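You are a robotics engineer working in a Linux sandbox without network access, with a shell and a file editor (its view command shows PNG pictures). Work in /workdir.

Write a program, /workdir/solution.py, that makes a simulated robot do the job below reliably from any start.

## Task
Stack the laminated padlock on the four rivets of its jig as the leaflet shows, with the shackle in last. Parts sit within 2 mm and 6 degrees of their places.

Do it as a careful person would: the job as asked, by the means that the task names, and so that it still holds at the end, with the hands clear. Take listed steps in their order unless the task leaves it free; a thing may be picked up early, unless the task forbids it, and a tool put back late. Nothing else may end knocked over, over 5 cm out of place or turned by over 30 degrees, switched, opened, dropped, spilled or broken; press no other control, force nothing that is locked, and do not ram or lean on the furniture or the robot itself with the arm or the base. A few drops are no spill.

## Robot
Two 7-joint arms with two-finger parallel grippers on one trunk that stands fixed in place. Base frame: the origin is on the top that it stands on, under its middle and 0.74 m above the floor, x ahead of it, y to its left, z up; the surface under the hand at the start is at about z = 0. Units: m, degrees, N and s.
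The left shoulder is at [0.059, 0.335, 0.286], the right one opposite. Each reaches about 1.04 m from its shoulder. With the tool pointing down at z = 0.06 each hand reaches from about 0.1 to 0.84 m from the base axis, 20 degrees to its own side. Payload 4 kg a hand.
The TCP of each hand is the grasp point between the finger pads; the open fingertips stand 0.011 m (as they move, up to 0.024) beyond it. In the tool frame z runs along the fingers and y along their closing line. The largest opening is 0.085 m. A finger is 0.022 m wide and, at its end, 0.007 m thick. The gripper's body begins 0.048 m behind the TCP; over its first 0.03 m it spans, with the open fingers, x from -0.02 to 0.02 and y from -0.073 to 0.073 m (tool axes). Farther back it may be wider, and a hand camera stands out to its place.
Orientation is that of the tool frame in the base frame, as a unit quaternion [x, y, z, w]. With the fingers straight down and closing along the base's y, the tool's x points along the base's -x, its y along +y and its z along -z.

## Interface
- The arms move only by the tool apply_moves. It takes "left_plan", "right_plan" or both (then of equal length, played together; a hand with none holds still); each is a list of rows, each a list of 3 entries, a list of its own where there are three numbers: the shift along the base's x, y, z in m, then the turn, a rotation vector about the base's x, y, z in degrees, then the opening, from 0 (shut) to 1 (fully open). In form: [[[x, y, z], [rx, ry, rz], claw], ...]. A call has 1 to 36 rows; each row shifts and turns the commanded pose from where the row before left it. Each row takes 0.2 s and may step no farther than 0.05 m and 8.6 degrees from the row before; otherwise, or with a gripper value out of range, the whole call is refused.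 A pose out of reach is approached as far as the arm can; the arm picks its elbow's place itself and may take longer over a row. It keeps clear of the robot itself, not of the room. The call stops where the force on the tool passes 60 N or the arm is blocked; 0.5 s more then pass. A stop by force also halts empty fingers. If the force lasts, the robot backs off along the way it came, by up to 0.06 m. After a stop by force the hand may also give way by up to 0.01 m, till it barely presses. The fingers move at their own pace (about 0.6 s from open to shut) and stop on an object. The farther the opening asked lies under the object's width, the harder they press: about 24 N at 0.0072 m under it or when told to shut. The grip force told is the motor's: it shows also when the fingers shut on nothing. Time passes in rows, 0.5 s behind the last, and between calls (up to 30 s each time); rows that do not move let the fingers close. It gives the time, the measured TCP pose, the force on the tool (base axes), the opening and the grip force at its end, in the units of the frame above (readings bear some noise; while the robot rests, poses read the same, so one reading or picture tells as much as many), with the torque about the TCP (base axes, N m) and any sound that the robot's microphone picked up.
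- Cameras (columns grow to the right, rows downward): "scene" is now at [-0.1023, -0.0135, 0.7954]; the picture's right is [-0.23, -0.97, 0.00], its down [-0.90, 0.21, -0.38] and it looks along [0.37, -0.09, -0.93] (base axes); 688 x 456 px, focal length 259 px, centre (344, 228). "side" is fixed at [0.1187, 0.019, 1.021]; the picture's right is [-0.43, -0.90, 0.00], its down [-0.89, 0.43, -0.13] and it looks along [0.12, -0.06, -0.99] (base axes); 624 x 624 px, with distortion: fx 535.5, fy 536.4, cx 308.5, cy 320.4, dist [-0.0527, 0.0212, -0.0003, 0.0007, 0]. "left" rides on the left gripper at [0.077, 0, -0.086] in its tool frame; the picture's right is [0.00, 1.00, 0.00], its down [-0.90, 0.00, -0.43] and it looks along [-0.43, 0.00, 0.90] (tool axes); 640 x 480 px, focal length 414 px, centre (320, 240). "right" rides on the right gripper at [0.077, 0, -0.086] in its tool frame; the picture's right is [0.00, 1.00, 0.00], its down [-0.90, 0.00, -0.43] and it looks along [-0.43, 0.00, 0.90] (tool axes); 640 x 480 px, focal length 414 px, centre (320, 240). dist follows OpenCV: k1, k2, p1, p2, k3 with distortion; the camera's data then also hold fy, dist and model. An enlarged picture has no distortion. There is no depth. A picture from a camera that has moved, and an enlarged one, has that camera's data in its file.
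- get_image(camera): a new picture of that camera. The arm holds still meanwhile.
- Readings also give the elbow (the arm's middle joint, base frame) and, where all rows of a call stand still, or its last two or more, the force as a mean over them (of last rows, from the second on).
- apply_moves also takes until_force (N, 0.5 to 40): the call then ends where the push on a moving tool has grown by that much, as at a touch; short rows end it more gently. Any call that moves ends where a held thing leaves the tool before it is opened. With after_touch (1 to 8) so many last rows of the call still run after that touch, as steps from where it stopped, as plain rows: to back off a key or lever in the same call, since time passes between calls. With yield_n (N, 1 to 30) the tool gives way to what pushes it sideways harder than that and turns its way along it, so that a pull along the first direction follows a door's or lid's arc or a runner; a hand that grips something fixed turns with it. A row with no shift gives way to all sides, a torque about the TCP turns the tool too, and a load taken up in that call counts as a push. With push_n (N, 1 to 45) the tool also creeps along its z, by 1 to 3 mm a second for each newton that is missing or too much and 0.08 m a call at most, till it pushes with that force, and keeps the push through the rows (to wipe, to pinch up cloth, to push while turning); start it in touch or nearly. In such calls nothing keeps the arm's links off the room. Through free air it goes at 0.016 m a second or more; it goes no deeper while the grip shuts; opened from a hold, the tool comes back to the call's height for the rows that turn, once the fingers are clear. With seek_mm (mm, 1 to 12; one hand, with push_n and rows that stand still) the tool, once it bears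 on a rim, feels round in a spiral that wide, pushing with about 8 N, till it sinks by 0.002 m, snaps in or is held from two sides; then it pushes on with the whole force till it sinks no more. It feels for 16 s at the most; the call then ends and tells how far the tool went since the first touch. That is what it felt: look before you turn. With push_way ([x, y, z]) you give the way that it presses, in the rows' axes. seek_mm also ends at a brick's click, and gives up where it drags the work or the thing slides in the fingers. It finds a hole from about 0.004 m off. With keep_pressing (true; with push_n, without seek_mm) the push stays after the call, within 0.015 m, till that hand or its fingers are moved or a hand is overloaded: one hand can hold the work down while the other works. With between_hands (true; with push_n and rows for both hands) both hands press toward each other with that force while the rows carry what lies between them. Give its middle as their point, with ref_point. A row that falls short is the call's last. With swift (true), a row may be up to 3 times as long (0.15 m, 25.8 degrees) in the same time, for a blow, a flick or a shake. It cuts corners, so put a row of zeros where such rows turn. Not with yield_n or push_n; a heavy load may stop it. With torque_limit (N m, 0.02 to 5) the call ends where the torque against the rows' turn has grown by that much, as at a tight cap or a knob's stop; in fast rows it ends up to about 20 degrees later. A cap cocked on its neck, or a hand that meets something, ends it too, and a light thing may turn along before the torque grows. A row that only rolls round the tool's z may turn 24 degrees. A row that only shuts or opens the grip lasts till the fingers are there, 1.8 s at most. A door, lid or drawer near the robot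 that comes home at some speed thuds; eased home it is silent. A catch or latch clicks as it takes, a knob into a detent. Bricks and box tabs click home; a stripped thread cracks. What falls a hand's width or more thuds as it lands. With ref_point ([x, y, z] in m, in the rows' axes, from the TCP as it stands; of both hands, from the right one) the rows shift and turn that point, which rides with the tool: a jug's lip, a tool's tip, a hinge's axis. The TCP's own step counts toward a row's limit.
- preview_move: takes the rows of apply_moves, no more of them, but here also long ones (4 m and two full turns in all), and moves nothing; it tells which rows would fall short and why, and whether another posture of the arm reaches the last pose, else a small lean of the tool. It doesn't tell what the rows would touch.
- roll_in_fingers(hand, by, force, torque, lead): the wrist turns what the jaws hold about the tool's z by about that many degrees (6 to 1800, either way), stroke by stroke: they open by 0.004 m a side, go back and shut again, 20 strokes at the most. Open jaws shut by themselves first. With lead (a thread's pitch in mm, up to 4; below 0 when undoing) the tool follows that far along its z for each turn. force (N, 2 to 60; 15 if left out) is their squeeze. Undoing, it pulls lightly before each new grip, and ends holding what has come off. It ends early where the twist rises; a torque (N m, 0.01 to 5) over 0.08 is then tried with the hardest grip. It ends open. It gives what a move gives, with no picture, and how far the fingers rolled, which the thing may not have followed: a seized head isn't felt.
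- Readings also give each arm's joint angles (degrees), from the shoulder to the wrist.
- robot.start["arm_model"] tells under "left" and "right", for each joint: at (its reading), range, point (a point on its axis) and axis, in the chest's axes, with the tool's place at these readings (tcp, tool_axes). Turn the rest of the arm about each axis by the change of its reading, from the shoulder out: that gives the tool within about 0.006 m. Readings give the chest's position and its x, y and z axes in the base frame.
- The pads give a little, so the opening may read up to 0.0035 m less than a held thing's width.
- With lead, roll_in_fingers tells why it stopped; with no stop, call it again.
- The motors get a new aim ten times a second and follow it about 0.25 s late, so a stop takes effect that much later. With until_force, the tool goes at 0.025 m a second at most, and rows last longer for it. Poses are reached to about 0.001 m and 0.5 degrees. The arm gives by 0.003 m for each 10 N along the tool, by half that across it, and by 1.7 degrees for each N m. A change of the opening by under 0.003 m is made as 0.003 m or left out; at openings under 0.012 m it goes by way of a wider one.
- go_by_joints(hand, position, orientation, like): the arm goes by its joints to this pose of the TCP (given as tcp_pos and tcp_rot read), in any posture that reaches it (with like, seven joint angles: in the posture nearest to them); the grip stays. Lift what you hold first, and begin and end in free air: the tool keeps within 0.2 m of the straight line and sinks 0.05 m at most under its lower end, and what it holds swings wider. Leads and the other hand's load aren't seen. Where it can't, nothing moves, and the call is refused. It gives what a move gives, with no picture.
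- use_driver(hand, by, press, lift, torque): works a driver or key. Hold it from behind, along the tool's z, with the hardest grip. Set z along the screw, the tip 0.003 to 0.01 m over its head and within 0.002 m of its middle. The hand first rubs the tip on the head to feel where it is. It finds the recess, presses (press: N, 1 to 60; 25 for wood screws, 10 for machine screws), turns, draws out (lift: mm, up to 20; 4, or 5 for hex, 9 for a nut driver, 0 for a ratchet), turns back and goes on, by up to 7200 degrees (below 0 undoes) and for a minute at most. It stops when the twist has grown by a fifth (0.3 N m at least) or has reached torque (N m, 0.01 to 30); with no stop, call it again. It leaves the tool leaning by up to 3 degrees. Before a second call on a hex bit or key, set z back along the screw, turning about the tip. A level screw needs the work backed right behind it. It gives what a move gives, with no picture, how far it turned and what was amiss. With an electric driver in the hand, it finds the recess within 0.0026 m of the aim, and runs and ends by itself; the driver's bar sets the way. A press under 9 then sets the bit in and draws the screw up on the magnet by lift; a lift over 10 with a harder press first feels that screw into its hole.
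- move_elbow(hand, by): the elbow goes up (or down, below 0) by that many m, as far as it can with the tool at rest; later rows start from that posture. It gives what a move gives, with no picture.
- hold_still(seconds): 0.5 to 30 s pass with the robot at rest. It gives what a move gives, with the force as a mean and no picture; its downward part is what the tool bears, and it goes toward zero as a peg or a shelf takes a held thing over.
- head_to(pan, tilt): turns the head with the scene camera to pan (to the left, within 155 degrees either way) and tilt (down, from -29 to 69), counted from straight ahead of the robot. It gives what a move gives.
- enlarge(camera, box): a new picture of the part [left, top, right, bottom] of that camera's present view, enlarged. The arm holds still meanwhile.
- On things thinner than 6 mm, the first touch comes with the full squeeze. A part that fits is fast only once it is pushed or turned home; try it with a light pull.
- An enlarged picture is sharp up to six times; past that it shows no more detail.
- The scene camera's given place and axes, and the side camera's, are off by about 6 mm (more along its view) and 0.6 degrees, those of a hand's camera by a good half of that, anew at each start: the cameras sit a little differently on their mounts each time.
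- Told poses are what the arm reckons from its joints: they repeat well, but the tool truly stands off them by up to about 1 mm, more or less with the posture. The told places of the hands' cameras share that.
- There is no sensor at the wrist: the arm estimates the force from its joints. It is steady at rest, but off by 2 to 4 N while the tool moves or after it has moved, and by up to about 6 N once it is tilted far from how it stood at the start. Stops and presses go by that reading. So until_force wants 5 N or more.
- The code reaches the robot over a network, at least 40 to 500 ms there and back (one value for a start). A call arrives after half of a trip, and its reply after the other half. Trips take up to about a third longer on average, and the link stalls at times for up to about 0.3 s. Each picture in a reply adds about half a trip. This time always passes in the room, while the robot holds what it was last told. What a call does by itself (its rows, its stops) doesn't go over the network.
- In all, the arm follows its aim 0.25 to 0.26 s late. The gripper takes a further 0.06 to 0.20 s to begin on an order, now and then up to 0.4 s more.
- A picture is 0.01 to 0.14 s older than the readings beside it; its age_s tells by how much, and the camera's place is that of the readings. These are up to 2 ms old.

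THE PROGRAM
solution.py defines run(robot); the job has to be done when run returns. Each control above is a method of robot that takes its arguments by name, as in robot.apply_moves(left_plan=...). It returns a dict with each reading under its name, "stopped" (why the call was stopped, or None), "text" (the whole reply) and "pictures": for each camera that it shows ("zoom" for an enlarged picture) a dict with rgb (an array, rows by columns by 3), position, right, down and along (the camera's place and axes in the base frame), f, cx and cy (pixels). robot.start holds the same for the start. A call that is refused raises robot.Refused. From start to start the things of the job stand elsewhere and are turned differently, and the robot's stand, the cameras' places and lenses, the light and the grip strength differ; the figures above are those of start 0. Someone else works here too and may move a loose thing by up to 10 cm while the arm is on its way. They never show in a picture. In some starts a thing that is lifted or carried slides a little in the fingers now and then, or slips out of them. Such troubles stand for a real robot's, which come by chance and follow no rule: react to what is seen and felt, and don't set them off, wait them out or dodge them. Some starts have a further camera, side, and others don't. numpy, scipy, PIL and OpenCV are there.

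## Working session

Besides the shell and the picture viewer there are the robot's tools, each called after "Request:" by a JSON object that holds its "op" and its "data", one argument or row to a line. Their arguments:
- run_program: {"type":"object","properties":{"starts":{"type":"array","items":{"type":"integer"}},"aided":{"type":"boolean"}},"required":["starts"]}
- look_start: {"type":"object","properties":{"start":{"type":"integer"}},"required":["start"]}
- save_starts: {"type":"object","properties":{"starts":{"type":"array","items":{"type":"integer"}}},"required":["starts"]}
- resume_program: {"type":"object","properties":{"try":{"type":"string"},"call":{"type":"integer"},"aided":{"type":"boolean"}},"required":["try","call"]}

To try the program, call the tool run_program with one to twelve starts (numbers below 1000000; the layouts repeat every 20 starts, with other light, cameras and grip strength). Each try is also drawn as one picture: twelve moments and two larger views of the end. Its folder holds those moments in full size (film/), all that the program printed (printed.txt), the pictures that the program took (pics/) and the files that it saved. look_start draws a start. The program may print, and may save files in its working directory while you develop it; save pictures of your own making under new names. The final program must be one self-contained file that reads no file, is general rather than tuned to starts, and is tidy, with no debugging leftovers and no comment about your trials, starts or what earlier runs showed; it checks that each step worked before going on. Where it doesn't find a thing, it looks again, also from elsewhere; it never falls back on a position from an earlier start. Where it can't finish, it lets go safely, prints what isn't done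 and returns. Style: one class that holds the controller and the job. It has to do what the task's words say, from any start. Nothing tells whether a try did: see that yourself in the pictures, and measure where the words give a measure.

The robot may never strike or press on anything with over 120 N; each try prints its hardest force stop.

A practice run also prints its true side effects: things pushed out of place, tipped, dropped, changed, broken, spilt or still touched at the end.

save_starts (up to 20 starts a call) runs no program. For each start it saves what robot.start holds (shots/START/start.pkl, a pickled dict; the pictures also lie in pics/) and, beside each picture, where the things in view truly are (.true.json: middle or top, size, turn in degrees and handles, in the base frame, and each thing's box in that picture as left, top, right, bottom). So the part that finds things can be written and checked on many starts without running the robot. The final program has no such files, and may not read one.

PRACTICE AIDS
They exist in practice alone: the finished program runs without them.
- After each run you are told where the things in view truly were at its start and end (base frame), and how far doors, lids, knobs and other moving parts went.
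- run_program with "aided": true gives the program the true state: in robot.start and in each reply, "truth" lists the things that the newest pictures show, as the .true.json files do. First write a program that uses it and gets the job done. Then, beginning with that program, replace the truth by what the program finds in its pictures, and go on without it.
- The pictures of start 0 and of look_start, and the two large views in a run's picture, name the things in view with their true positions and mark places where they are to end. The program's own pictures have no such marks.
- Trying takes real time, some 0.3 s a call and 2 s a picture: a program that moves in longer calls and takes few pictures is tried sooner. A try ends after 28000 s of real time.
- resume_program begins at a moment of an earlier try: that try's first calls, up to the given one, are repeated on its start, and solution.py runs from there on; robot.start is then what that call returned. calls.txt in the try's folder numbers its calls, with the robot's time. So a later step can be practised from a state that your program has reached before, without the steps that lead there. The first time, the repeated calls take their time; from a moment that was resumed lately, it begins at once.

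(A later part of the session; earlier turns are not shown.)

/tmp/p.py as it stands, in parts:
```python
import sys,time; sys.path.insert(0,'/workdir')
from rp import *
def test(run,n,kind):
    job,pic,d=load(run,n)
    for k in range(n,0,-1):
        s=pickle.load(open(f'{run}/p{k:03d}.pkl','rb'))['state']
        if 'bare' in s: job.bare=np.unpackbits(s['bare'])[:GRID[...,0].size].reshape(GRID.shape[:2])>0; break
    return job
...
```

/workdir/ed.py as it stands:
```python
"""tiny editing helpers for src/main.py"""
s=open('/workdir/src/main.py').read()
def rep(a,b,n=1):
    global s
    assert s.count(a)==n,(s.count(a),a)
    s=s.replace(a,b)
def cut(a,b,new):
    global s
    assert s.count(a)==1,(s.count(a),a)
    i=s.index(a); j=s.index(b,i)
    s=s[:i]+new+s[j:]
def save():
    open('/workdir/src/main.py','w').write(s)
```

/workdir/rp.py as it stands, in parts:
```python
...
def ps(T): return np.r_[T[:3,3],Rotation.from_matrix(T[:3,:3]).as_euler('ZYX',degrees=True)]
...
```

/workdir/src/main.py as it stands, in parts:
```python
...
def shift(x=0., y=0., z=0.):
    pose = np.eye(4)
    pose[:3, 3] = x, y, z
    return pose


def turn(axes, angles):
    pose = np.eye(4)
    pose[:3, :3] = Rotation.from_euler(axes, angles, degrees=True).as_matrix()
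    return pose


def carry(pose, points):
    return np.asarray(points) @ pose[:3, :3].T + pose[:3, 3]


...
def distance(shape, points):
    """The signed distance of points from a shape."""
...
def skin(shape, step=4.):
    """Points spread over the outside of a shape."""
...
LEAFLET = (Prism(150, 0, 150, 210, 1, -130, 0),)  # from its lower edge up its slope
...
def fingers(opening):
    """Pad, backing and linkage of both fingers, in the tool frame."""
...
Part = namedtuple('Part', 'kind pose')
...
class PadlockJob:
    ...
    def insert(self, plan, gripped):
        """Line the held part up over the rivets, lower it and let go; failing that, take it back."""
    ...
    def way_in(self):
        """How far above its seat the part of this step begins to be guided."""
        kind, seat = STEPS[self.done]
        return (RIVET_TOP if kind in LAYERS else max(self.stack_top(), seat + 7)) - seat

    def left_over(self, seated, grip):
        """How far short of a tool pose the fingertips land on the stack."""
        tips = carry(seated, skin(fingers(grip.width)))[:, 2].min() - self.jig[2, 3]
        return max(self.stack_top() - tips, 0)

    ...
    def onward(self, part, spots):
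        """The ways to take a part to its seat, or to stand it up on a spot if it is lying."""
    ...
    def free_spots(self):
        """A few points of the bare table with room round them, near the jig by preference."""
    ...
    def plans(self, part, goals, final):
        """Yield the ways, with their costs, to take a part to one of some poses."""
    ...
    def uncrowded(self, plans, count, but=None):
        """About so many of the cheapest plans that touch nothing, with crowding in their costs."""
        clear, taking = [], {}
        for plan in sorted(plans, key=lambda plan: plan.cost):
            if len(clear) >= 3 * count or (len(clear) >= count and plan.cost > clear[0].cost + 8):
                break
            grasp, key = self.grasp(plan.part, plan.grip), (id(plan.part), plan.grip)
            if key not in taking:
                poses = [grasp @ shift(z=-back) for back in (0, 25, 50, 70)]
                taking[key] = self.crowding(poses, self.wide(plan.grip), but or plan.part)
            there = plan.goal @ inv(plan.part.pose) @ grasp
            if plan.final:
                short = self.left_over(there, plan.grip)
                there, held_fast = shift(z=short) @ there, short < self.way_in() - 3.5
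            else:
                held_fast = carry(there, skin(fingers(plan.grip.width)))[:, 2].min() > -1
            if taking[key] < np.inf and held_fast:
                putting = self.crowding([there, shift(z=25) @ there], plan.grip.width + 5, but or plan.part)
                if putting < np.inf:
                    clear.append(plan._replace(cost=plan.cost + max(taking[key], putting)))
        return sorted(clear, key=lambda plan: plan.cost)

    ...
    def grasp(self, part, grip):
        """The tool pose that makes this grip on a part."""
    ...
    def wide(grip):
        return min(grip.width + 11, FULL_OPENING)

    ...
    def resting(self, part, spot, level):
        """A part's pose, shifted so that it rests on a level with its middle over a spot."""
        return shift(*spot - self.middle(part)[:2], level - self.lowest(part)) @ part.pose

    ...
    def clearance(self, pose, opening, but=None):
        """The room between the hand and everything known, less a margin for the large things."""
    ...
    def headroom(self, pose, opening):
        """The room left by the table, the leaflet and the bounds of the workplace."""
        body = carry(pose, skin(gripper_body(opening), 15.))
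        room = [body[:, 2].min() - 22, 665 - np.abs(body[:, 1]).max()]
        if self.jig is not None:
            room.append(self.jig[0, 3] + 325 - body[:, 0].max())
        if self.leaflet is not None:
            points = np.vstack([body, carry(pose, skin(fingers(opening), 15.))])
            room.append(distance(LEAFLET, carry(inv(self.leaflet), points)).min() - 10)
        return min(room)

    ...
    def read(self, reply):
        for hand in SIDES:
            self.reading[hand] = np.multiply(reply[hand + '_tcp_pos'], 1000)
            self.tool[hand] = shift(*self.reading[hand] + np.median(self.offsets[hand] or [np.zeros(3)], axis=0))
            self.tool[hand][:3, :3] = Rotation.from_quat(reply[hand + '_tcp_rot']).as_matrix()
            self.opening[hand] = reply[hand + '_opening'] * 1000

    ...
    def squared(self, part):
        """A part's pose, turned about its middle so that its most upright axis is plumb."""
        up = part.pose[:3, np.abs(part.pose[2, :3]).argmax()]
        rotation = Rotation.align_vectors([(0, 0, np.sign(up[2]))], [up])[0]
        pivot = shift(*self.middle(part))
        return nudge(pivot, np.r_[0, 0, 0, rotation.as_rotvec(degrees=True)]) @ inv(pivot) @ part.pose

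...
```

```bash
cd /workdir && cat > /tmp/e.py <<'E'
import sys; sys.path.insert(0,'/workdir')
from ed import *
rep("""            points = np.vstack([body, carry(pose, skin(fingers(opening), 15.))])
            room.append(distance(LEAFLET, carry(inv(self.leaflet), points)).min() - 10)
""","""            for points, margin in ((body, 10), (carry(pose, skin(fingers(opening), 15.)), 3)):
                room.append(distance(LEAFLET, carry(inv(self.leaflet), points)).min() - margin)
""")
rep("skin(fingers(plan.grip.width)))[:, 2].min() > -1","skin(fingers(plan.grip.width)))[:, 2].min() > -5")
save()
E
python3 /tmp/e.py; python3 /tmp/p.py | awk 'NR<20' | cut -c1-200; cat plan_test.py
```

```text
bumper True 0.5s
    8.9 left Grip(point=(18, 0, 3.5), line=(0, 1, 0), width=40, depth=3.5, cost=6, side=1, tilt=0) True [332.91 -79.93  16.93  89.98   0.     0.  ]
    10.9 left Grip(point=(0, 13, 3.5), line=(1, 0, 0), width=70, depth=3.5, cost=6, side=1, tilt=10) True [332.91 -79.93  16.93  89.98   0.     0.  ]
    11.5 right Grip(point=(18, 0, 3.5), line=(0, 1, 0), width=40, depth=3.5, cost=6, side=-1, tilt=0) True [332.91 -79.93  16.93  89.98   0.     0.  ]
core True 3.3s
    38.7 right Grip(point=(0, 0, 17), line=(0, 0, 1), width=34, depth=7, cost=6, side=-1, tilt=10) False [203.37 -79.76   7.85 -61.     0.    90.  ]
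    38.8 right Grip(point=(0, 0, 17), line=(0, 0, 1), width=34, depth=7, cost=6, side=-1, tilt=0) False [203.37 -79.76   7.85 -61.     0.    90.  ]
    39.1 right Grip(point=(0, 0, 17), line=(0, 0, 1), width=34, depth=7, cost=6, side=-1, tilt=0) False [ 357.24 -522.87    7.85 -151.      0.     90.  ]
shackle True 3.8s
spots [array([238., -79.]), array([ 337. , -428.5]), array([425.5, -19. ]), array([481., 155.])] leaflet [ 478.98 -108.92    0.     -0.5   -63.     -0.  ] jig [336.53 -79.48   0.18  89.73   0.     0. 
(0, 0, 40) [1 0 0] 1 0 strain [np.float64(2.2), inf] head 38.0 clear 38.0
(0, 0, 40) [1 0 0] 1 10 strain [np.float64(0.0), inf] head 38.3 clear 38.3
(0, 0, 40) [1 0 0] 1 -10 strain [inf, inf] head 28.9 clear 28.9
(0, 0, 40) [1 0 0] 1 20 strain [np.float64(0.0), inf] head 34.3 clear 34.3
(0, 0, 40) [1 0 0] 1 -20 strain [inf, inf] head 12.7 clear 12.7
(0, 0, 40) [1 0 0] 1 32 strain [np.float64(0.0), inf] head 10.0 clear 10.0
(0, 0, 40) [1 0 0] 1 37 strain [np.float64(0.1), inf] head -1.6 clear -1.6
(0, 0, 40) [1 0 0] -1 -10 strain [np.float64(0.0), np.float64(1.6)] head 11.5 clear 11.5
(0, 0, 40) [1 0 0] -1 -20 strain [np.float64(0.0), inf] head 34.3 clear 34.3
import sys,glob,time
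from rp import *
run='runs/018_start5'
job,pic,d=load(run,54)
for f in sorted(glob.glob(run+'/p???.pkl')):
    j,p,dd=load(run,int(f[-7:-4]))
    if p.focal>430: continue
    h=dd['hand']
    own=j.cover(p,[carry(j.tool[h],skin((q,),15.)) for q in fingers(j.opening[h])],12)
    job.bare|=j.from_above(p,j.colours(p.rgb,~own)['green']&~own,0)>.5
spots=job.free_spots(); print(spots)
im=cv2.cvtColor(job.bare.astype(np.uint8)*255,cv2.COLOR_GRAY2BGR)
for s in spots: cv2.circle(im,(int((s[1]+580)/1.5),int((s[0]-100)/1.5)),20,(0,0,255),2)
cv2.imwrite('/tmp/o.png',im[::-1,::-1])
job.first_in_reach=lambda plans: plans[0] if plans else None
base=list(job.loose)
def chain(kind,step,pose):
    job.done=step; job.loose=[p for p in base if p.kind!=kind and p.kind in [k for k,_ in STEPS[step:]]]+[Part(kind,pose)]
    out=[]
    for _ in range(4):
        t=time.process_time(); plan=job.choose(kind); t=time.process_time()-t
        if plan is None: out.append('NONE %.0fs'%t); break
        g=job.grasp(plan.part,plan.grip); th=plan.goal@inv(plan.part.pose)@g
        out.append('%s%s c%.0f lean%.0f %s %.0fs'%(plan.hand[0],tuple(plan.grip),plan.cost,np.degrees(np.arccos(-th[2,2]-1e-9*np.sign(-th[2,2]))),'FINAL' if plan.final else ps(plan.goal).round(),t))
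        if plan.final: break
        job.loose[-1]=Part(kind,plan.goal)
    print(kind,ps(pose).round(),*out,sep=' | ')
if __name__=='__main__':
  chain('core',6,shift(306.1,-248,7.9)@turn('ZYX',(63.6,0,90)))
  rng=np.random.default_rng(0)
  for kind,step,rest in (('core',6,ON_SIDE),('bar',8,ON_SIDE),('bar',8,ON_END),('shackle',13,ON_SIDE)):
    for i in range(4):
        spot=[(200,-130),(420,-30),(180,-480),(480,-450)][i]
        chain(kind,step,job.resting(Part(kind,turn('z',rng.uniform(0,360))@rest),np.array(spot),0))
```

```bash
cd /workdir && cat > /tmp/q.py <<'E'
exec(open('/tmp/p.py').read().split('for run,n,kind')[0])
kind='shackle'; job=test('runs/026_start207',98,kind); part=Part(kind,shift(384.9,-280.7,26.8)@turn('ZYX',(97.3,-.3,113.3))); job.loose=[part]; job.setbacks['tries']=2
for spot,yaw in product(job.free_spots(),range(0,360,45)):
    laid=job.resting(Part(kind,turn('z',yaw)@job.squared(part)),spot,0)
    on=job.onward(Part(kind,laid),[spot]); a=job.uncrowded(on,2,part); b=list(job.plans(part,[laid],False)); c=job.uncrowded(b,3)
    if on or yaw==0: print(spot,ps(laid).round(),len(on),len(a),len(b),len(c))
on=job.onward(Part(kind,job.resting(Part(kind,turn('z',180)@job.squared(part)),job.free_spots()[1],0)),[])
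for p in sorted(on,key=lambda p:p.cost)[:8]:
    g=job.grasp(p.part,p.grip); th=p.goal@inv(p.part.pose)@g; sh=job.left_over(th,p.grip)
    print(round(p.cost,1),p.hand,p.grip.point,p.grip.side,p.grip.tilt,'take',[round(job.clearance(g@shift(z=-b),job.wide(p.grip),part),1) for b in (0,25,50,70)],'put',round(job.clearance(th,p.grip.width+5,part),1),round(job.headroom(th,p.grip.width+5),1),sh,job.way_in(),th[:3,2].round(2))
E
python3 /tmp/q.py
```

```text
[238. -79.] [202. -84.   5.  97.   0.  90.] 75 0 58 1
[238. -79.] [ 216. -108.    5.  142.    0.   90.] 58 0 62 1
[238. -79.] [ 243. -115.    5. -173.    0.   90.] 23 0 56 0
[238. -79.] [ 267. -101.    5. -128.    0.   90.] 33 0 53 0
[238. -79.] [274. -74.   5. -83.   0.  90.] 48 4 49 0
[238. -79.] [260. -50.   5. -38.   0.  90.] 53 6 47 0
[238. -79.] [233. -43.   5.   7.   0.  90.] 8 0 42 0
[238. -79.] [209. -57.   5.  52.   0.  90.] 34 0 53 1
[ 337.  -428.5] [ 301. -433.    5.   97.    0.   90.] 21 0 46 0
[ 337.  -428.5] [ 315. -457.    5.  142.    0.   90.] 57 2 38 0
[ 337.  -428.5] [ 342. -464.    5. -173.    0.   90.] 66 6 26 0
[ 337.  -428.5] [ 366. -451.    5. -128.    0.   90.] 53 6 16 0
[ 337.  -428.5] [ 359. -400.    5.  -38.    0.   90.] 21 0 37 1
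[ 337.  -428.5] [ 332. -393.    5.    7.    0.   90.] 23 0 49 1
[ 337.  -428.5] [ 308. -406.    5.   52.    0.   90.] 21 0 56 1
[425.5 -19. ] [390. -24.   5.  97.   0.  90.] 33 0 78 0
[425.5 -19. ] [403. -48.   5. 142.   0.  90.] 56 0 78 0
[425.5 -19. ] [ 430.  -55.    5. -173.    0.   90.] 58 2 69 0
[425.5 -19. ] [ 454.  -41.    5. -128.    0.   90.] 49 2 49 0
[425.5 -19. ] [461. -14.   5. -83.   0.  90.] 54 0 76 0
[425.5 -19. ] [448.  10.   5. -38.   0.  90.] 57 0 63 0
[425.5 -19. ] [421.  17.   5.   7.   0.  90.] 42 0 67 0
[425.5 -19. ] [397.   3.   5.  52.   0.  90.] 40 0 57 0
[481. 155.] [445. 150.   5.  97.   0.  90.] 12 0 61 1
[481. 155.] [459. 126.   5. 142.   0.  90.] 53 0 70 0
[481. 155.] [ 486.  119.    5. -173.    0.   90.] 37 0 64 0
[481. 155.] [ 510.  133.    5. -128.    0.   90.] 38 5 48 0
[481. 155.] [517. 160.   5. -83.   0.  90.] 57 6 59 0
[481. 155.] [503. 184.   5. -38.   0.  90.] 73 0 56 0
[481. 155.] [476. 191.   5.   7.   0.  90.] 89 0 62 0
[481. 155.] [452. 177.   5.  52.   0.  90.] 26 0 52 0
```

```bash
cd /workdir; ls; wc -l src/*.py; cat mk.sh; sed -n 1,420p src/main.py
```

```text
__pycache__
aided0.py
base0.py
conf_test.py
dims.json
dims_new.json
dump.py
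ed.py
exp.py
exp_bias.py
exp_seek.py
explib.py
held_test.py
low_stats.py
meas.py
mk.sh
mont.py
pics
plan_test.py
rec_test.py
recshow.py
rect0.py
resume.py
rp.py
runs
shots
slides.py
solution.py
spot_test.py
src
start0
t1.py
t2.py
t3.py
t4.py
tr.sh
truth.py
    71 src/dev.py
    32 src/inject.py
  1387 src/main.py
  1161 src/main_ctx3.py
  1350 src/main_ctx5a.py
  1350 src/main_ctx5b.py
    87 src/motion0.py
   151 src/v0.py
   165 src/v1.py
  5754 total
cd /workdir; cat src/main.py src/dev.py > solution.py; python3 -m py_compile solution.py
"""Stack the laminated padlock on the four rivets of its jig.

Lengths are in mm, angles in degrees, and poses are 4 x 4 matrices in the base
frame. A part's origin is the middle of its underside, with x along its length.

The hand cameras, calibrated on the finger pads, do all the seeing: colour tells
where a part may lie, and its modelled edges, fitted to the picture, tell what it
is and how it lies. The same fit measures each part in the fingers against the
jig before it is lowered, and on the stack after it is let go.
"""
from collections import Counter, namedtuple
from contextlib import suppress
from functools import lru_cache, partial
from itertools import islice, product

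import cv2
import numpy as np
from numpy.linalg import inv, norm
from scipy.spatial.transform import Rotation


# ---------------------------------------------------------------------- poses

def shift(x=0., y=0., z=0.):
    pose = np.eye(4)
    pose[:3, 3] = x, y, z
    return pose


def turn(axes, angles):
    pose = np.eye(4)
    pose[:3, :3] = Rotation.from_euler(axes, angles, degrees=True).as_matrix()
    return pose


def carry(pose, points):
    return np.asarray(points) @ pose[:3, :3].T + pose[:3, 3]


def gap(to, start):
    """The shift and the rotation vector that lead from one pose to another."""
    rotation = Rotation.from_matrix(to[:3, :3] @ start[:3, :3].T)
    return np.r_[to[:3, 3] - start[:3, 3], rotation.as_rotvec(degrees=True)]


def nudge(pose, step):
    """The pose moved by a step of the form that gap gives."""
    moved = shift(*pose[:3, 3] + step[:3])
    moved[:3, :3] = Rotation.from_rotvec(step[3:], degrees=True).as_matrix() @ pose[:3, :3]
    return moved


def unit(vectors):
    return vectors / norm(vectors, axis=-1, keepdims=True)


# --------------------------------------------------------------------- shapes

# A shape is a tuple of these. A prism is a rounded rectangle drawn out along z,
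# with a chamfer at either end (None where that end shows no edge).
Prism = namedtuple('Prism', 'x y half_x half_y radius bottom top chamfers holes',
                   defaults=((0, 0), ()))
Bow = namedtuple('Bow', 'span radius z')
Line = namedtuple('Line', 'start end count')
EDGE_STEP = 1.2


def rod(x, y, radius, bottom, top, chamfers=(0, 0)):
    return Prism(x, y, radius, radius, radius, bottom, top, chamfers)


def plan_distance(prism, points):
    x = np.abs(points[..., 0] - prism.x) - prism.half_x + prism.radius
    y = np.abs(points[..., 1] - prism.y) - prism.half_y + prism.radius
    return corner_distance(x, y) - prism.radius


def corner_distance(a, b):
    return np.hypot(np.maximum(a, 0), np.maximum(b, 0)) + np.minimum(np.maximum(a, b), 0)


def distance(shape, points):
    """The signed distance of points from a shape."""
    nearest, z = np.full(points.shape[:-1], 1e3), points[..., 2]
    for piece in shape:
        if isinstance(piece, Bow):
            radial = np.hypot(points[..., 0], np.maximum(z - piece.z, 0)) - piece.span
            aside = np.hypot(points[..., 1], np.minimum(z - piece.z, 0))
            nearest = np.minimum(nearest, np.hypot(radial, aside) - piece.radius)
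        elif isinstance(piece, Prism):
            plan = plan_distance(piece, points)
            for hole in piece.holes:
                plan = np.maximum(plan, -plan_distance(hole, points))
            height = np.maximum(piece.bottom - z, z - piece.top)
            nearest = np.minimum(nearest, corner_distance(plan, height))
    return nearest


@lru_cache(maxsize=512)
def outline(prism, step):
    """Points round a prism's plan, and their outward normals."""
    half = np.array([prism.half_x, prism.half_y])
    straight = half - prism.radius
    count = max(int(1.57 * prism.radius / step), 2 if straight.any() else 5)
    points, normals = [], []
    for side, (x, y) in enumerate(((1, 0), (0, 1), (-1, 0), (0, -1))):
        angle = (side + (np.arange(count) + .5) / count) * np.pi / 2
        outward = np.c_[np.cos(angle), np.sin(angle)]
        length = straight[1 - side % 2]
        along = np.linspace(-length, length, 2 * int(2 * length / step) + 1)[1::2]
        points += [np.sign(outward) * straight + prism.radius * outward,
                   half * (x, y) + np.outer(along, (-y, x))]
        normals += [outward, np.tile((x, y), (len(along), 1))]
    return np.vstack(points) + (prism.x, prism.y), np.vstack(normals)


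def bow_line(bow, step):
    """Points along the middle of a bow, and their tangents."""
    angle = np.linspace(0, np.pi, int(np.pi * bow.span / step))
    x, z = np.cos(angle), np.sin(angle)
    return np.c_[bow.span * x, 0 * x, bow.z + bow.span * z], np.c_[-z, 0 * x, x]


@lru_cache(maxsize=64)
def skin(shape, step=4.):
    """Points spread over the outside of a shape."""
    points = []
    for piece in shape:
        if isinstance(piece, Bow):
            middle, tangents = bow_line(piece, step)
            for offset in (np.cross(tangents, (0, 1, 0)), np.array([0, 1, 0])):
                points += [middle + piece.radius * offset, middle - piece.radius * offset]
        else:
            plan = outline(piece, step)[0]
            heights = np.linspace(piece.bottom, piece.top, int((piece.top - piece.bottom) / step) + 2)
            points += [np.c_[plan, np.full(len(plan), z)] for z in heights]
    return np.vstack(points)


def rim_edges(prism, side, eye, step):
    """Yield the rims of a prism (side 1) or of a hole (side -1) that show from the eye."""
    plan, normals = outline(prism, step)
    normals = side * normals
    outside = ((eye[:2] - plan) * normals).sum(1)
    for z, chamfer, up in zip((prism.bottom, prism.top), prism.chamfers, (-1, 1)):
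        if chamfer is not None:
            above = (eye[2] - z) * up
            wall, face, bevel = outside > 0, above > 0, outside + above > 0
            inset = chamfer * np.where(wall, bevel & ~face, ~bevel)
            points = np.c_[plan - normals * inset[:, None], z - up * (chamfer - inset)]
            yield points[wall | face], np.c_[-normals[:, 1], normals[:, 0], 0 * inset][wall | face]


def flank_edges(prism, eye, step):
    """Yield the two sides of a prism's silhouette."""
    low, high = (chamfer or 0 for chamfer in prism.chamfers)
    z = np.arange(prism.bottom + low + .8, prism.top - high - .4, step)
    straight = np.array([prism.half_x, prism.half_y]) - prism.radius
    for corner, side in product(product((1, -1), repeat=2), (1, -1)):
        centre = (prism.x, prism.y) + straight * corner
        x, y = eye[:2] - centre
        if len(z) > 3 and np.hypot(x, y) > 1.5 * prism.radius:
            angle = np.arctan2(y, x) + side * np.arccos(prism.radius / np.hypot(x, y))
            outward = np.array([np.cos(angle), np.sin(angle)])
            if (outward * corner > 0).all():
                foot = centre + prism.radius * outward
                yield np.c_[np.tile(foot, (len(z), 1)), z], np.tile((0., 0., 1.), (len(z), 1))


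def edges(shape, eye, step=EDGE_STEP):
    """Points and tangents of the edges that a shape turns to the eye."""
    found = []
    for piece in shape:
        if isinstance(piece, Line):
            tangent = unit(np.subtract(piece.end, piece.start))
            found.append((np.linspace(*piece), np.tile(tangent, (piece.count, 1))))
        elif isinstance(piece, Bow):
            middle, tangents = bow_line(piece, step)
            aside = piece.radius * unit(np.cross(tangents, eye - middle))
            found += [(middle + aside, tangents), (middle - aside, tangents)]
        else:
            found += rim_edges(piece, 1, eye, step)
            for hole in piece.holes:
                found += rim_edges(hole, -1, eye, step)
            found += flank_edges(piece, eye, step)
    return tuple(np.vstack(column) for column in zip(*found))


def hidden(points, eye, shape, margin, reach):
    """Which points have the shape between them and the eye, within reach of them."""
    steps = np.r_[.7, 1.4, np.arange(2.2, 12, 1.2), np.arange(13, reach, 3)]
    rays = points[:, None] + unit(eye - points)[:, None] * steps[:, None]
    return (distance(shape, rays) < margin).any(1)


# ---------------------------------------------------------------- the padlock

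RIVETS = tuple(product((26.6, -26.6), (11.5, -11.5)))
RIVET_TOP = 68.
JIG_TOP = 16.
LEVELS = np.array([0., 9., 17.])  # the table, the boards on it, the rails on those


def plate(*holes, size=(32, 17, 4.7), thickness=4, chamfer=.45):
    """A plate with the four rivet holes and further ones, given as the plans of prisms."""
    depth = (0, thickness, (chamfer, chamfer))
    plans = [(x, y, 2.4, 2.4, 2.4) for x, y in RIVETS] + list(holes)
    return (Prism(0, 0, *size, *depth, tuple(Prism(*plan, *depth) for plan in plans)),)


PINS = tuple(rod(x, y, 2, JIG_TOP, RIVET_TOP, (None, 1.5)) for x, y in RIVETS)
SHAPES = {
    'jig': (Prism(0, 0, 55, 37.5, 3, 0, JIG_TOP - 1, (None, 0)),
            Prism(0, 0, 54, 36.5, 2, 0, JIG_TOP, (None, 0)), *PINS),
    'bumper': plate((0, 0, 8.35, 8.35, 8.35), size=(35, 20, 7), thickness=7, chamfer=.9),
    'body plate': plate((0, 0, 8.4, 8.4, 8.4)),
    'window plate': plate((0, 0, 24.4, 6, 1.2)),
    'top plate': plate((19.1, 0, 5.1, 5.1, 5.1), (-19.1, 0, 5.1, 5.1, 5.1)),
    'core': (rod(0, 0, 7.95, 0, 27, (.7, .7)), rod(0, 0, 2.5, 27, 34, (None, 1.3))),
    'bar': (Prism(0, 0, 13.45, 5.5, 2, 0, 12, (.9, .9), (rod(0, 0, 2.9, 0, 12, (.85, .85)),)),),
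    'shackle': (rod(19.1, 0, 4.7, 0, 48.3, (1, None)), rod(-19.1, 0, 4.7, 0, 48.3, (1, None)),
                Bow(19.1, 4.7, 48.3)),
}
PLATES = ('body plate', 'window plate', 'top plate')
LAYERS = ('bumper', *PLATES)
SHACKLE_BLOCK = (Prism(0, 0, 34, 14, 2, 0, 14, (None, 0)),)  # in which the shackle stands
LEAFLET = (Prism(150, 0, 150, 210, 1, -130, 0),)  # from its lower edge up its slope
LEAFLET_SLOPE = 63.

# The leaflet's steps: each part, and the height at which it sits on the jig.
STEPS = (('bumper', 16), *(('body plate', z) for z in range(23, 43, 4)), ('core', 16),
         ('window plate', 43), ('bar', 43), ('window plate', 47), ('window plate', 51),
         ('top plate', 55), ('top plate', 59), ('shackle', 43))


def raised(shape, z):
    return tuple(p._replace(bottom=p.bottom + z, top=p.top + z, holes=raised(p.holes, z)) for p in shape)


def stack(count):
    """The stack after so many steps, as a shape with only its uppermost edges, and its height."""
    layers = [raised(SHAPES[kind], seat) for kind, seat in STEPS[:count] if kind in LAYERS]
    if not layers:
        return SHAPES['jig'][:2], JIG_TOP
    (top,) = layers[-1]
    return (top, Prism(0, 0, 32, 17, 4.7, JIG_TOP, top.bottom, (None, None))), top.top


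# Where a part can be pinched: the point, the jaws' closing line, the width there, how far
# below the point the fingers end, and a cost. The dearest are kept for parts that lie awkwardly.
Pinch = namedtuple('Pinch', 'point line width depth cost')
X, Y, Z = (1, 0, 0), (0, 1, 0), (0, 0, 1)
AWKWARD = 6


def layer_pinches(length, width, z, depth):
    return (Pinch((0, 0, z), X, length, depth, 0), Pinch((0, 0, z), Y, width, depth, 3),
            *(Pinch((0, y, z), X, length, depth, AWKWARD) for y in (-13, 13)),
            *(Pinch((x, 0, z), Y, width, depth, AWKWARD) for x in (-18, 18)))


PINCHES = {
    'bumper': layer_pinches(70, 40, 3.5, 3.5),
    **dict.fromkeys(PLATES, layer_pinches(64, 34, 2, 5.5)),
    'core': (*(Pinch((0, 0, 23), tuple(turn('z', angle)[:3, 0]), 16, 4, 0) for angle in range(0, 180, 30)),
             Pinch((0, 0, 17), Z, 34, 7, AWKWARD)),
    'bar': (Pinch((0, 0, 8.5), Y, 11, 3.5, 0), Pinch((0, 0, 8.5), X, 27, 3.5, 3),
            Pinch((0, 0, 6), Z, 12, 3.5, AWKWARD)),
    'shackle': (Pinch((0, 0, 40), X, 47.6, 9, 0), Pinch((0, 0, 67.4), Z, 9.4, 9, AWKWARD),
                *(Pinch((x, 0, 40), X, 9.4, 9, AWKWARD) for x in (-19.1, 19.1))),
}

UPRIGHT, ON_SIDE, ON_END = np.eye(4), turn('x', 90), turn('y', 90)


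def spun(rests, yaws=(0, -5, 5)):
    return tuple(turn('z', yaw) @ rest for rest in rests for yaw in yaws)


# How things show from above: the kinds that look alike, their colour, the height of what
# shows that colour, the ways they may rest (the first of these gives the footprint), and
# the least shares of the footprint and of the edges that must be seen.
Look = namedtuple('Look', 'kinds colour height rests footprint edges', defaults=(.35, .48))
LOOKS = (Look(('jig',), 'jig', 16, spun([UPRIGHT]), .65, .33),
         Look(('bumper',), 'blue', 17, spun([UPRIGHT])),
         Look(PLATES, 'metal', 15, spun([UPRIGHT])),
         Look(('core',), 'yellow', 17, (UPRIGHT, *spun([ON_SIDE], range(0, 360, 15)))),
         Look(('bar',), 'red', 12, spun([UPRIGHT, ON_SIDE, ON_END], range(0, 180, 15))),
         Look(('shackle',), 'grey', 74, spun([UPRIGHT], (0, -6, 6, -12, 12))),
         Look(('shackle',), 'grey', 12, spun([ON_SIDE], (0, -6, 6, -12, 12))))
ANY_WAY = spun([turn(axis, lean) for axis in 'xy' for lean in range(-90, 91, 15)], np.arange(0, 180, 7.5))

# The workplace as a grid of points, and the points over it from which it is searched.
GRID_STEP = 1.5
GRID = np.dstack(np.meshgrid(np.arange(100, 630, GRID_STEP), np.arange(-580, 580, GRID_STEP), indexing='ij'))
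LOOKOUTS = ((350, 330, 450), (350, 90, 450), (270, 200, 380), (420, 200, 380),
            (420, 420, 380), (300, 0, 380), (300, 450, 380))

# ------------------------------------------------------------------ the robot

SIDES = {'left': 1, 'right': -1}
SHOULDERS = {hand: np.array([60., 333. * side, 286.]) for hand, side in SIDES.items()}
UPPER_ARM, FOREARM, WRIST = 421., 314., 310.
JOINT_RANGE = np.array([(-125, 3, -90, 18, -91, -112, -163), (125, 95, 90, 142, 91, 112, 163)])
JOINT_EASE = np.array([20, 8, 1, 20, 50, 12, 25])  # this near its end a joint is strained
COLUMNS = (rod(60, 330, 48, 0, 380), rod(60, -330, 48, 0, 380), rod(0, 0, 55, 0, 800))
FULL_OPENING = 85.
DOWN = turn('y', 180)
MOUNT = shift(76.8, 0, -85.9) @ turn('YZ', (-25.53, 90))  # a hand's camera in its tool frame
TRAVEL_HEIGHT = 145.
TILTS = (0, 10, -10, 20, -20, 32, -32, 37, -37, 45, -45, 53, -53, 58, -58)
TOUCH = 7.  # N


def tip(opening):
    """How far the fingertips stand beyond the TCP; they swing on links of 57 mm."""
    return np.sqrt(57 ** 2 - (opening / 2 - 5) ** 2) - 32.2


def fingers(opening):
    """Pad, backing and linkage of both fingers, in the tool frame."""
    y, z = opening / 2, tip(opening)
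    return tuple(piece for side in (1, -1) for piece in (
        Prism(0, side * (y + 3.3), 11, 3.3, .5, z - 38, z),
        Prism(0, side * (y + 10.5), 8, 4, .5, z - 45, z - 6.5),
        Prism(0, side * (y + 19), 16, 18, 1, z - 70, z - 39)))


def gripper_body(opening):
    """Palm, wrist and camera, in the tool frame."""
    return (Prism(0, 0, 20, 73, 5, -80, tip(opening) - 57), rod(0, 0, 45, -350, -75),
            Prism(75, 0, 33, 32, 20, -130, -72))


def pad_edges(opening):
    """The straight edges that the finger pads show to the hand's camera."""
    z, lines = tip(opening), []
    for side in (1, -1):
        face, seam, back, near, far = side * (opening / 2 + np.array([0, 1.43, 6.5, 2.2, 5.8]))
        lines += [Line((-11, face, z - 30), (-11, face, z - 6), 20),
                  Line((-6, face, z), (6, face, z), 14),
                  Line((11, seam, z - 35), (11, seam, z - 6), 20),
                  Line((11, back, z - 35), (11, back, z - 6), 20),
                  Line((11, near, z - 37.5), (11, far, z - 37.5), 10),
                  Line((9, near, z - .67), (9, far, z - .67), 10)]
    return tuple(lines)


Picture = namedtuple('Picture', 'rgb pose focal centre slopes muted', defaults=(False,))
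Fit = namedtuple('Fit', 'evidence score pose')
Part = namedtuple('Part', 'kind pose')
Grip = namedtuple('Grip', Pinch._fields + ('side', 'tilt'))
Plan = namedtuple('Plan', 'cost hand part grip goal final')


class PadlockJob:
    """The controller of both arms, and the job that it does with them."""

    def __init__(self, robot):
        self.robot = robot
        self.tool, self.reading, self.opening = {}, {}, {}
        self.offsets = {hand: [] for hand in SIDES}  # of a hand's place in pictures from its reading
        self.read(robot.start)
        self.aim = dict(self.tool)
        self.asked = dict.fromkeys(SIDES, FULL_OPENING)
        self.mount_errors = {hand: [] for hand in SIDES}
        self.working = None  # the hand that is out of its parking place
        self.jig = None
        self.block = None
        self.leaflet = None
        self.paper = np.empty((0, 2))  # where the leaflet was seen, cast on the table
        self.bare = np.zeros(GRID.shape[:2], bool)  # where the table was seen to be free
        self.loose = []
        self.carried = None  # the plan whose part is in the fingers
        self.done = 0
        self.setbacks = Counter()

    # ------------------------------------------------------------------ the job

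    def run(self):
        try:
            self.set_out()
            while self.done < len(STEPS):
                self.setbacks['tries'] += 1
                if self.setbacks['tries'] > 15:
                    raise RuntimeError(f'the {STEPS[self.done][0]} did not get to its place')
                self.advance()
            print('The padlock is stacked.')
        except (RuntimeError, self.robot.Refused) as trouble:
            print(f'Stopped: {trouble}. Not stacked:', ', '.join(kind for kind, _ in STEPS[self.done:]))
        with suppress(RuntimeError, self.robot.Refused):
            self.put_back()
            self.change_to(None)

    def set_out(self):
        """Bring both arms into their working posture, calibrate the cameras and survey."""
        for hand in SIDES:
            self.move(hand, [shift(z=max(350 - self.aim[hand][2, 3], 0)) @ self.aim[hand]])
        for hand, side in SIDES.items():
            self.straighten(hand, self.view(hand, 350, 330 * side))
        for hand, side in SIDES.items():
            self.change_to(hand)
            for y in (330, 90):
                self.travel(hand, self.view(hand, 350, y * side))
                self.scan(hand)

    def advance(self):
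        """One try at bringing the next part to its seat, or a move nearer to it."""
        step, (kind, _) = self.done, STEPS[self.done]
        if not self.search(kind, self.wanted()[kind] - 1):
            raise RuntimeError('the jig was not found' if self.jig is None else f'no {kind} was found')
        if self.done > step:
            return
        unseen, plan = self.missing()[kind], self.choose(kind)
        if plan is None:
            self.setbacks['plans'] += 1
            near = next(self.middle(part) for part in self.loose if part.kind == kind)
            self.forget(near)
        else:
            held = self.pick(plan)
```

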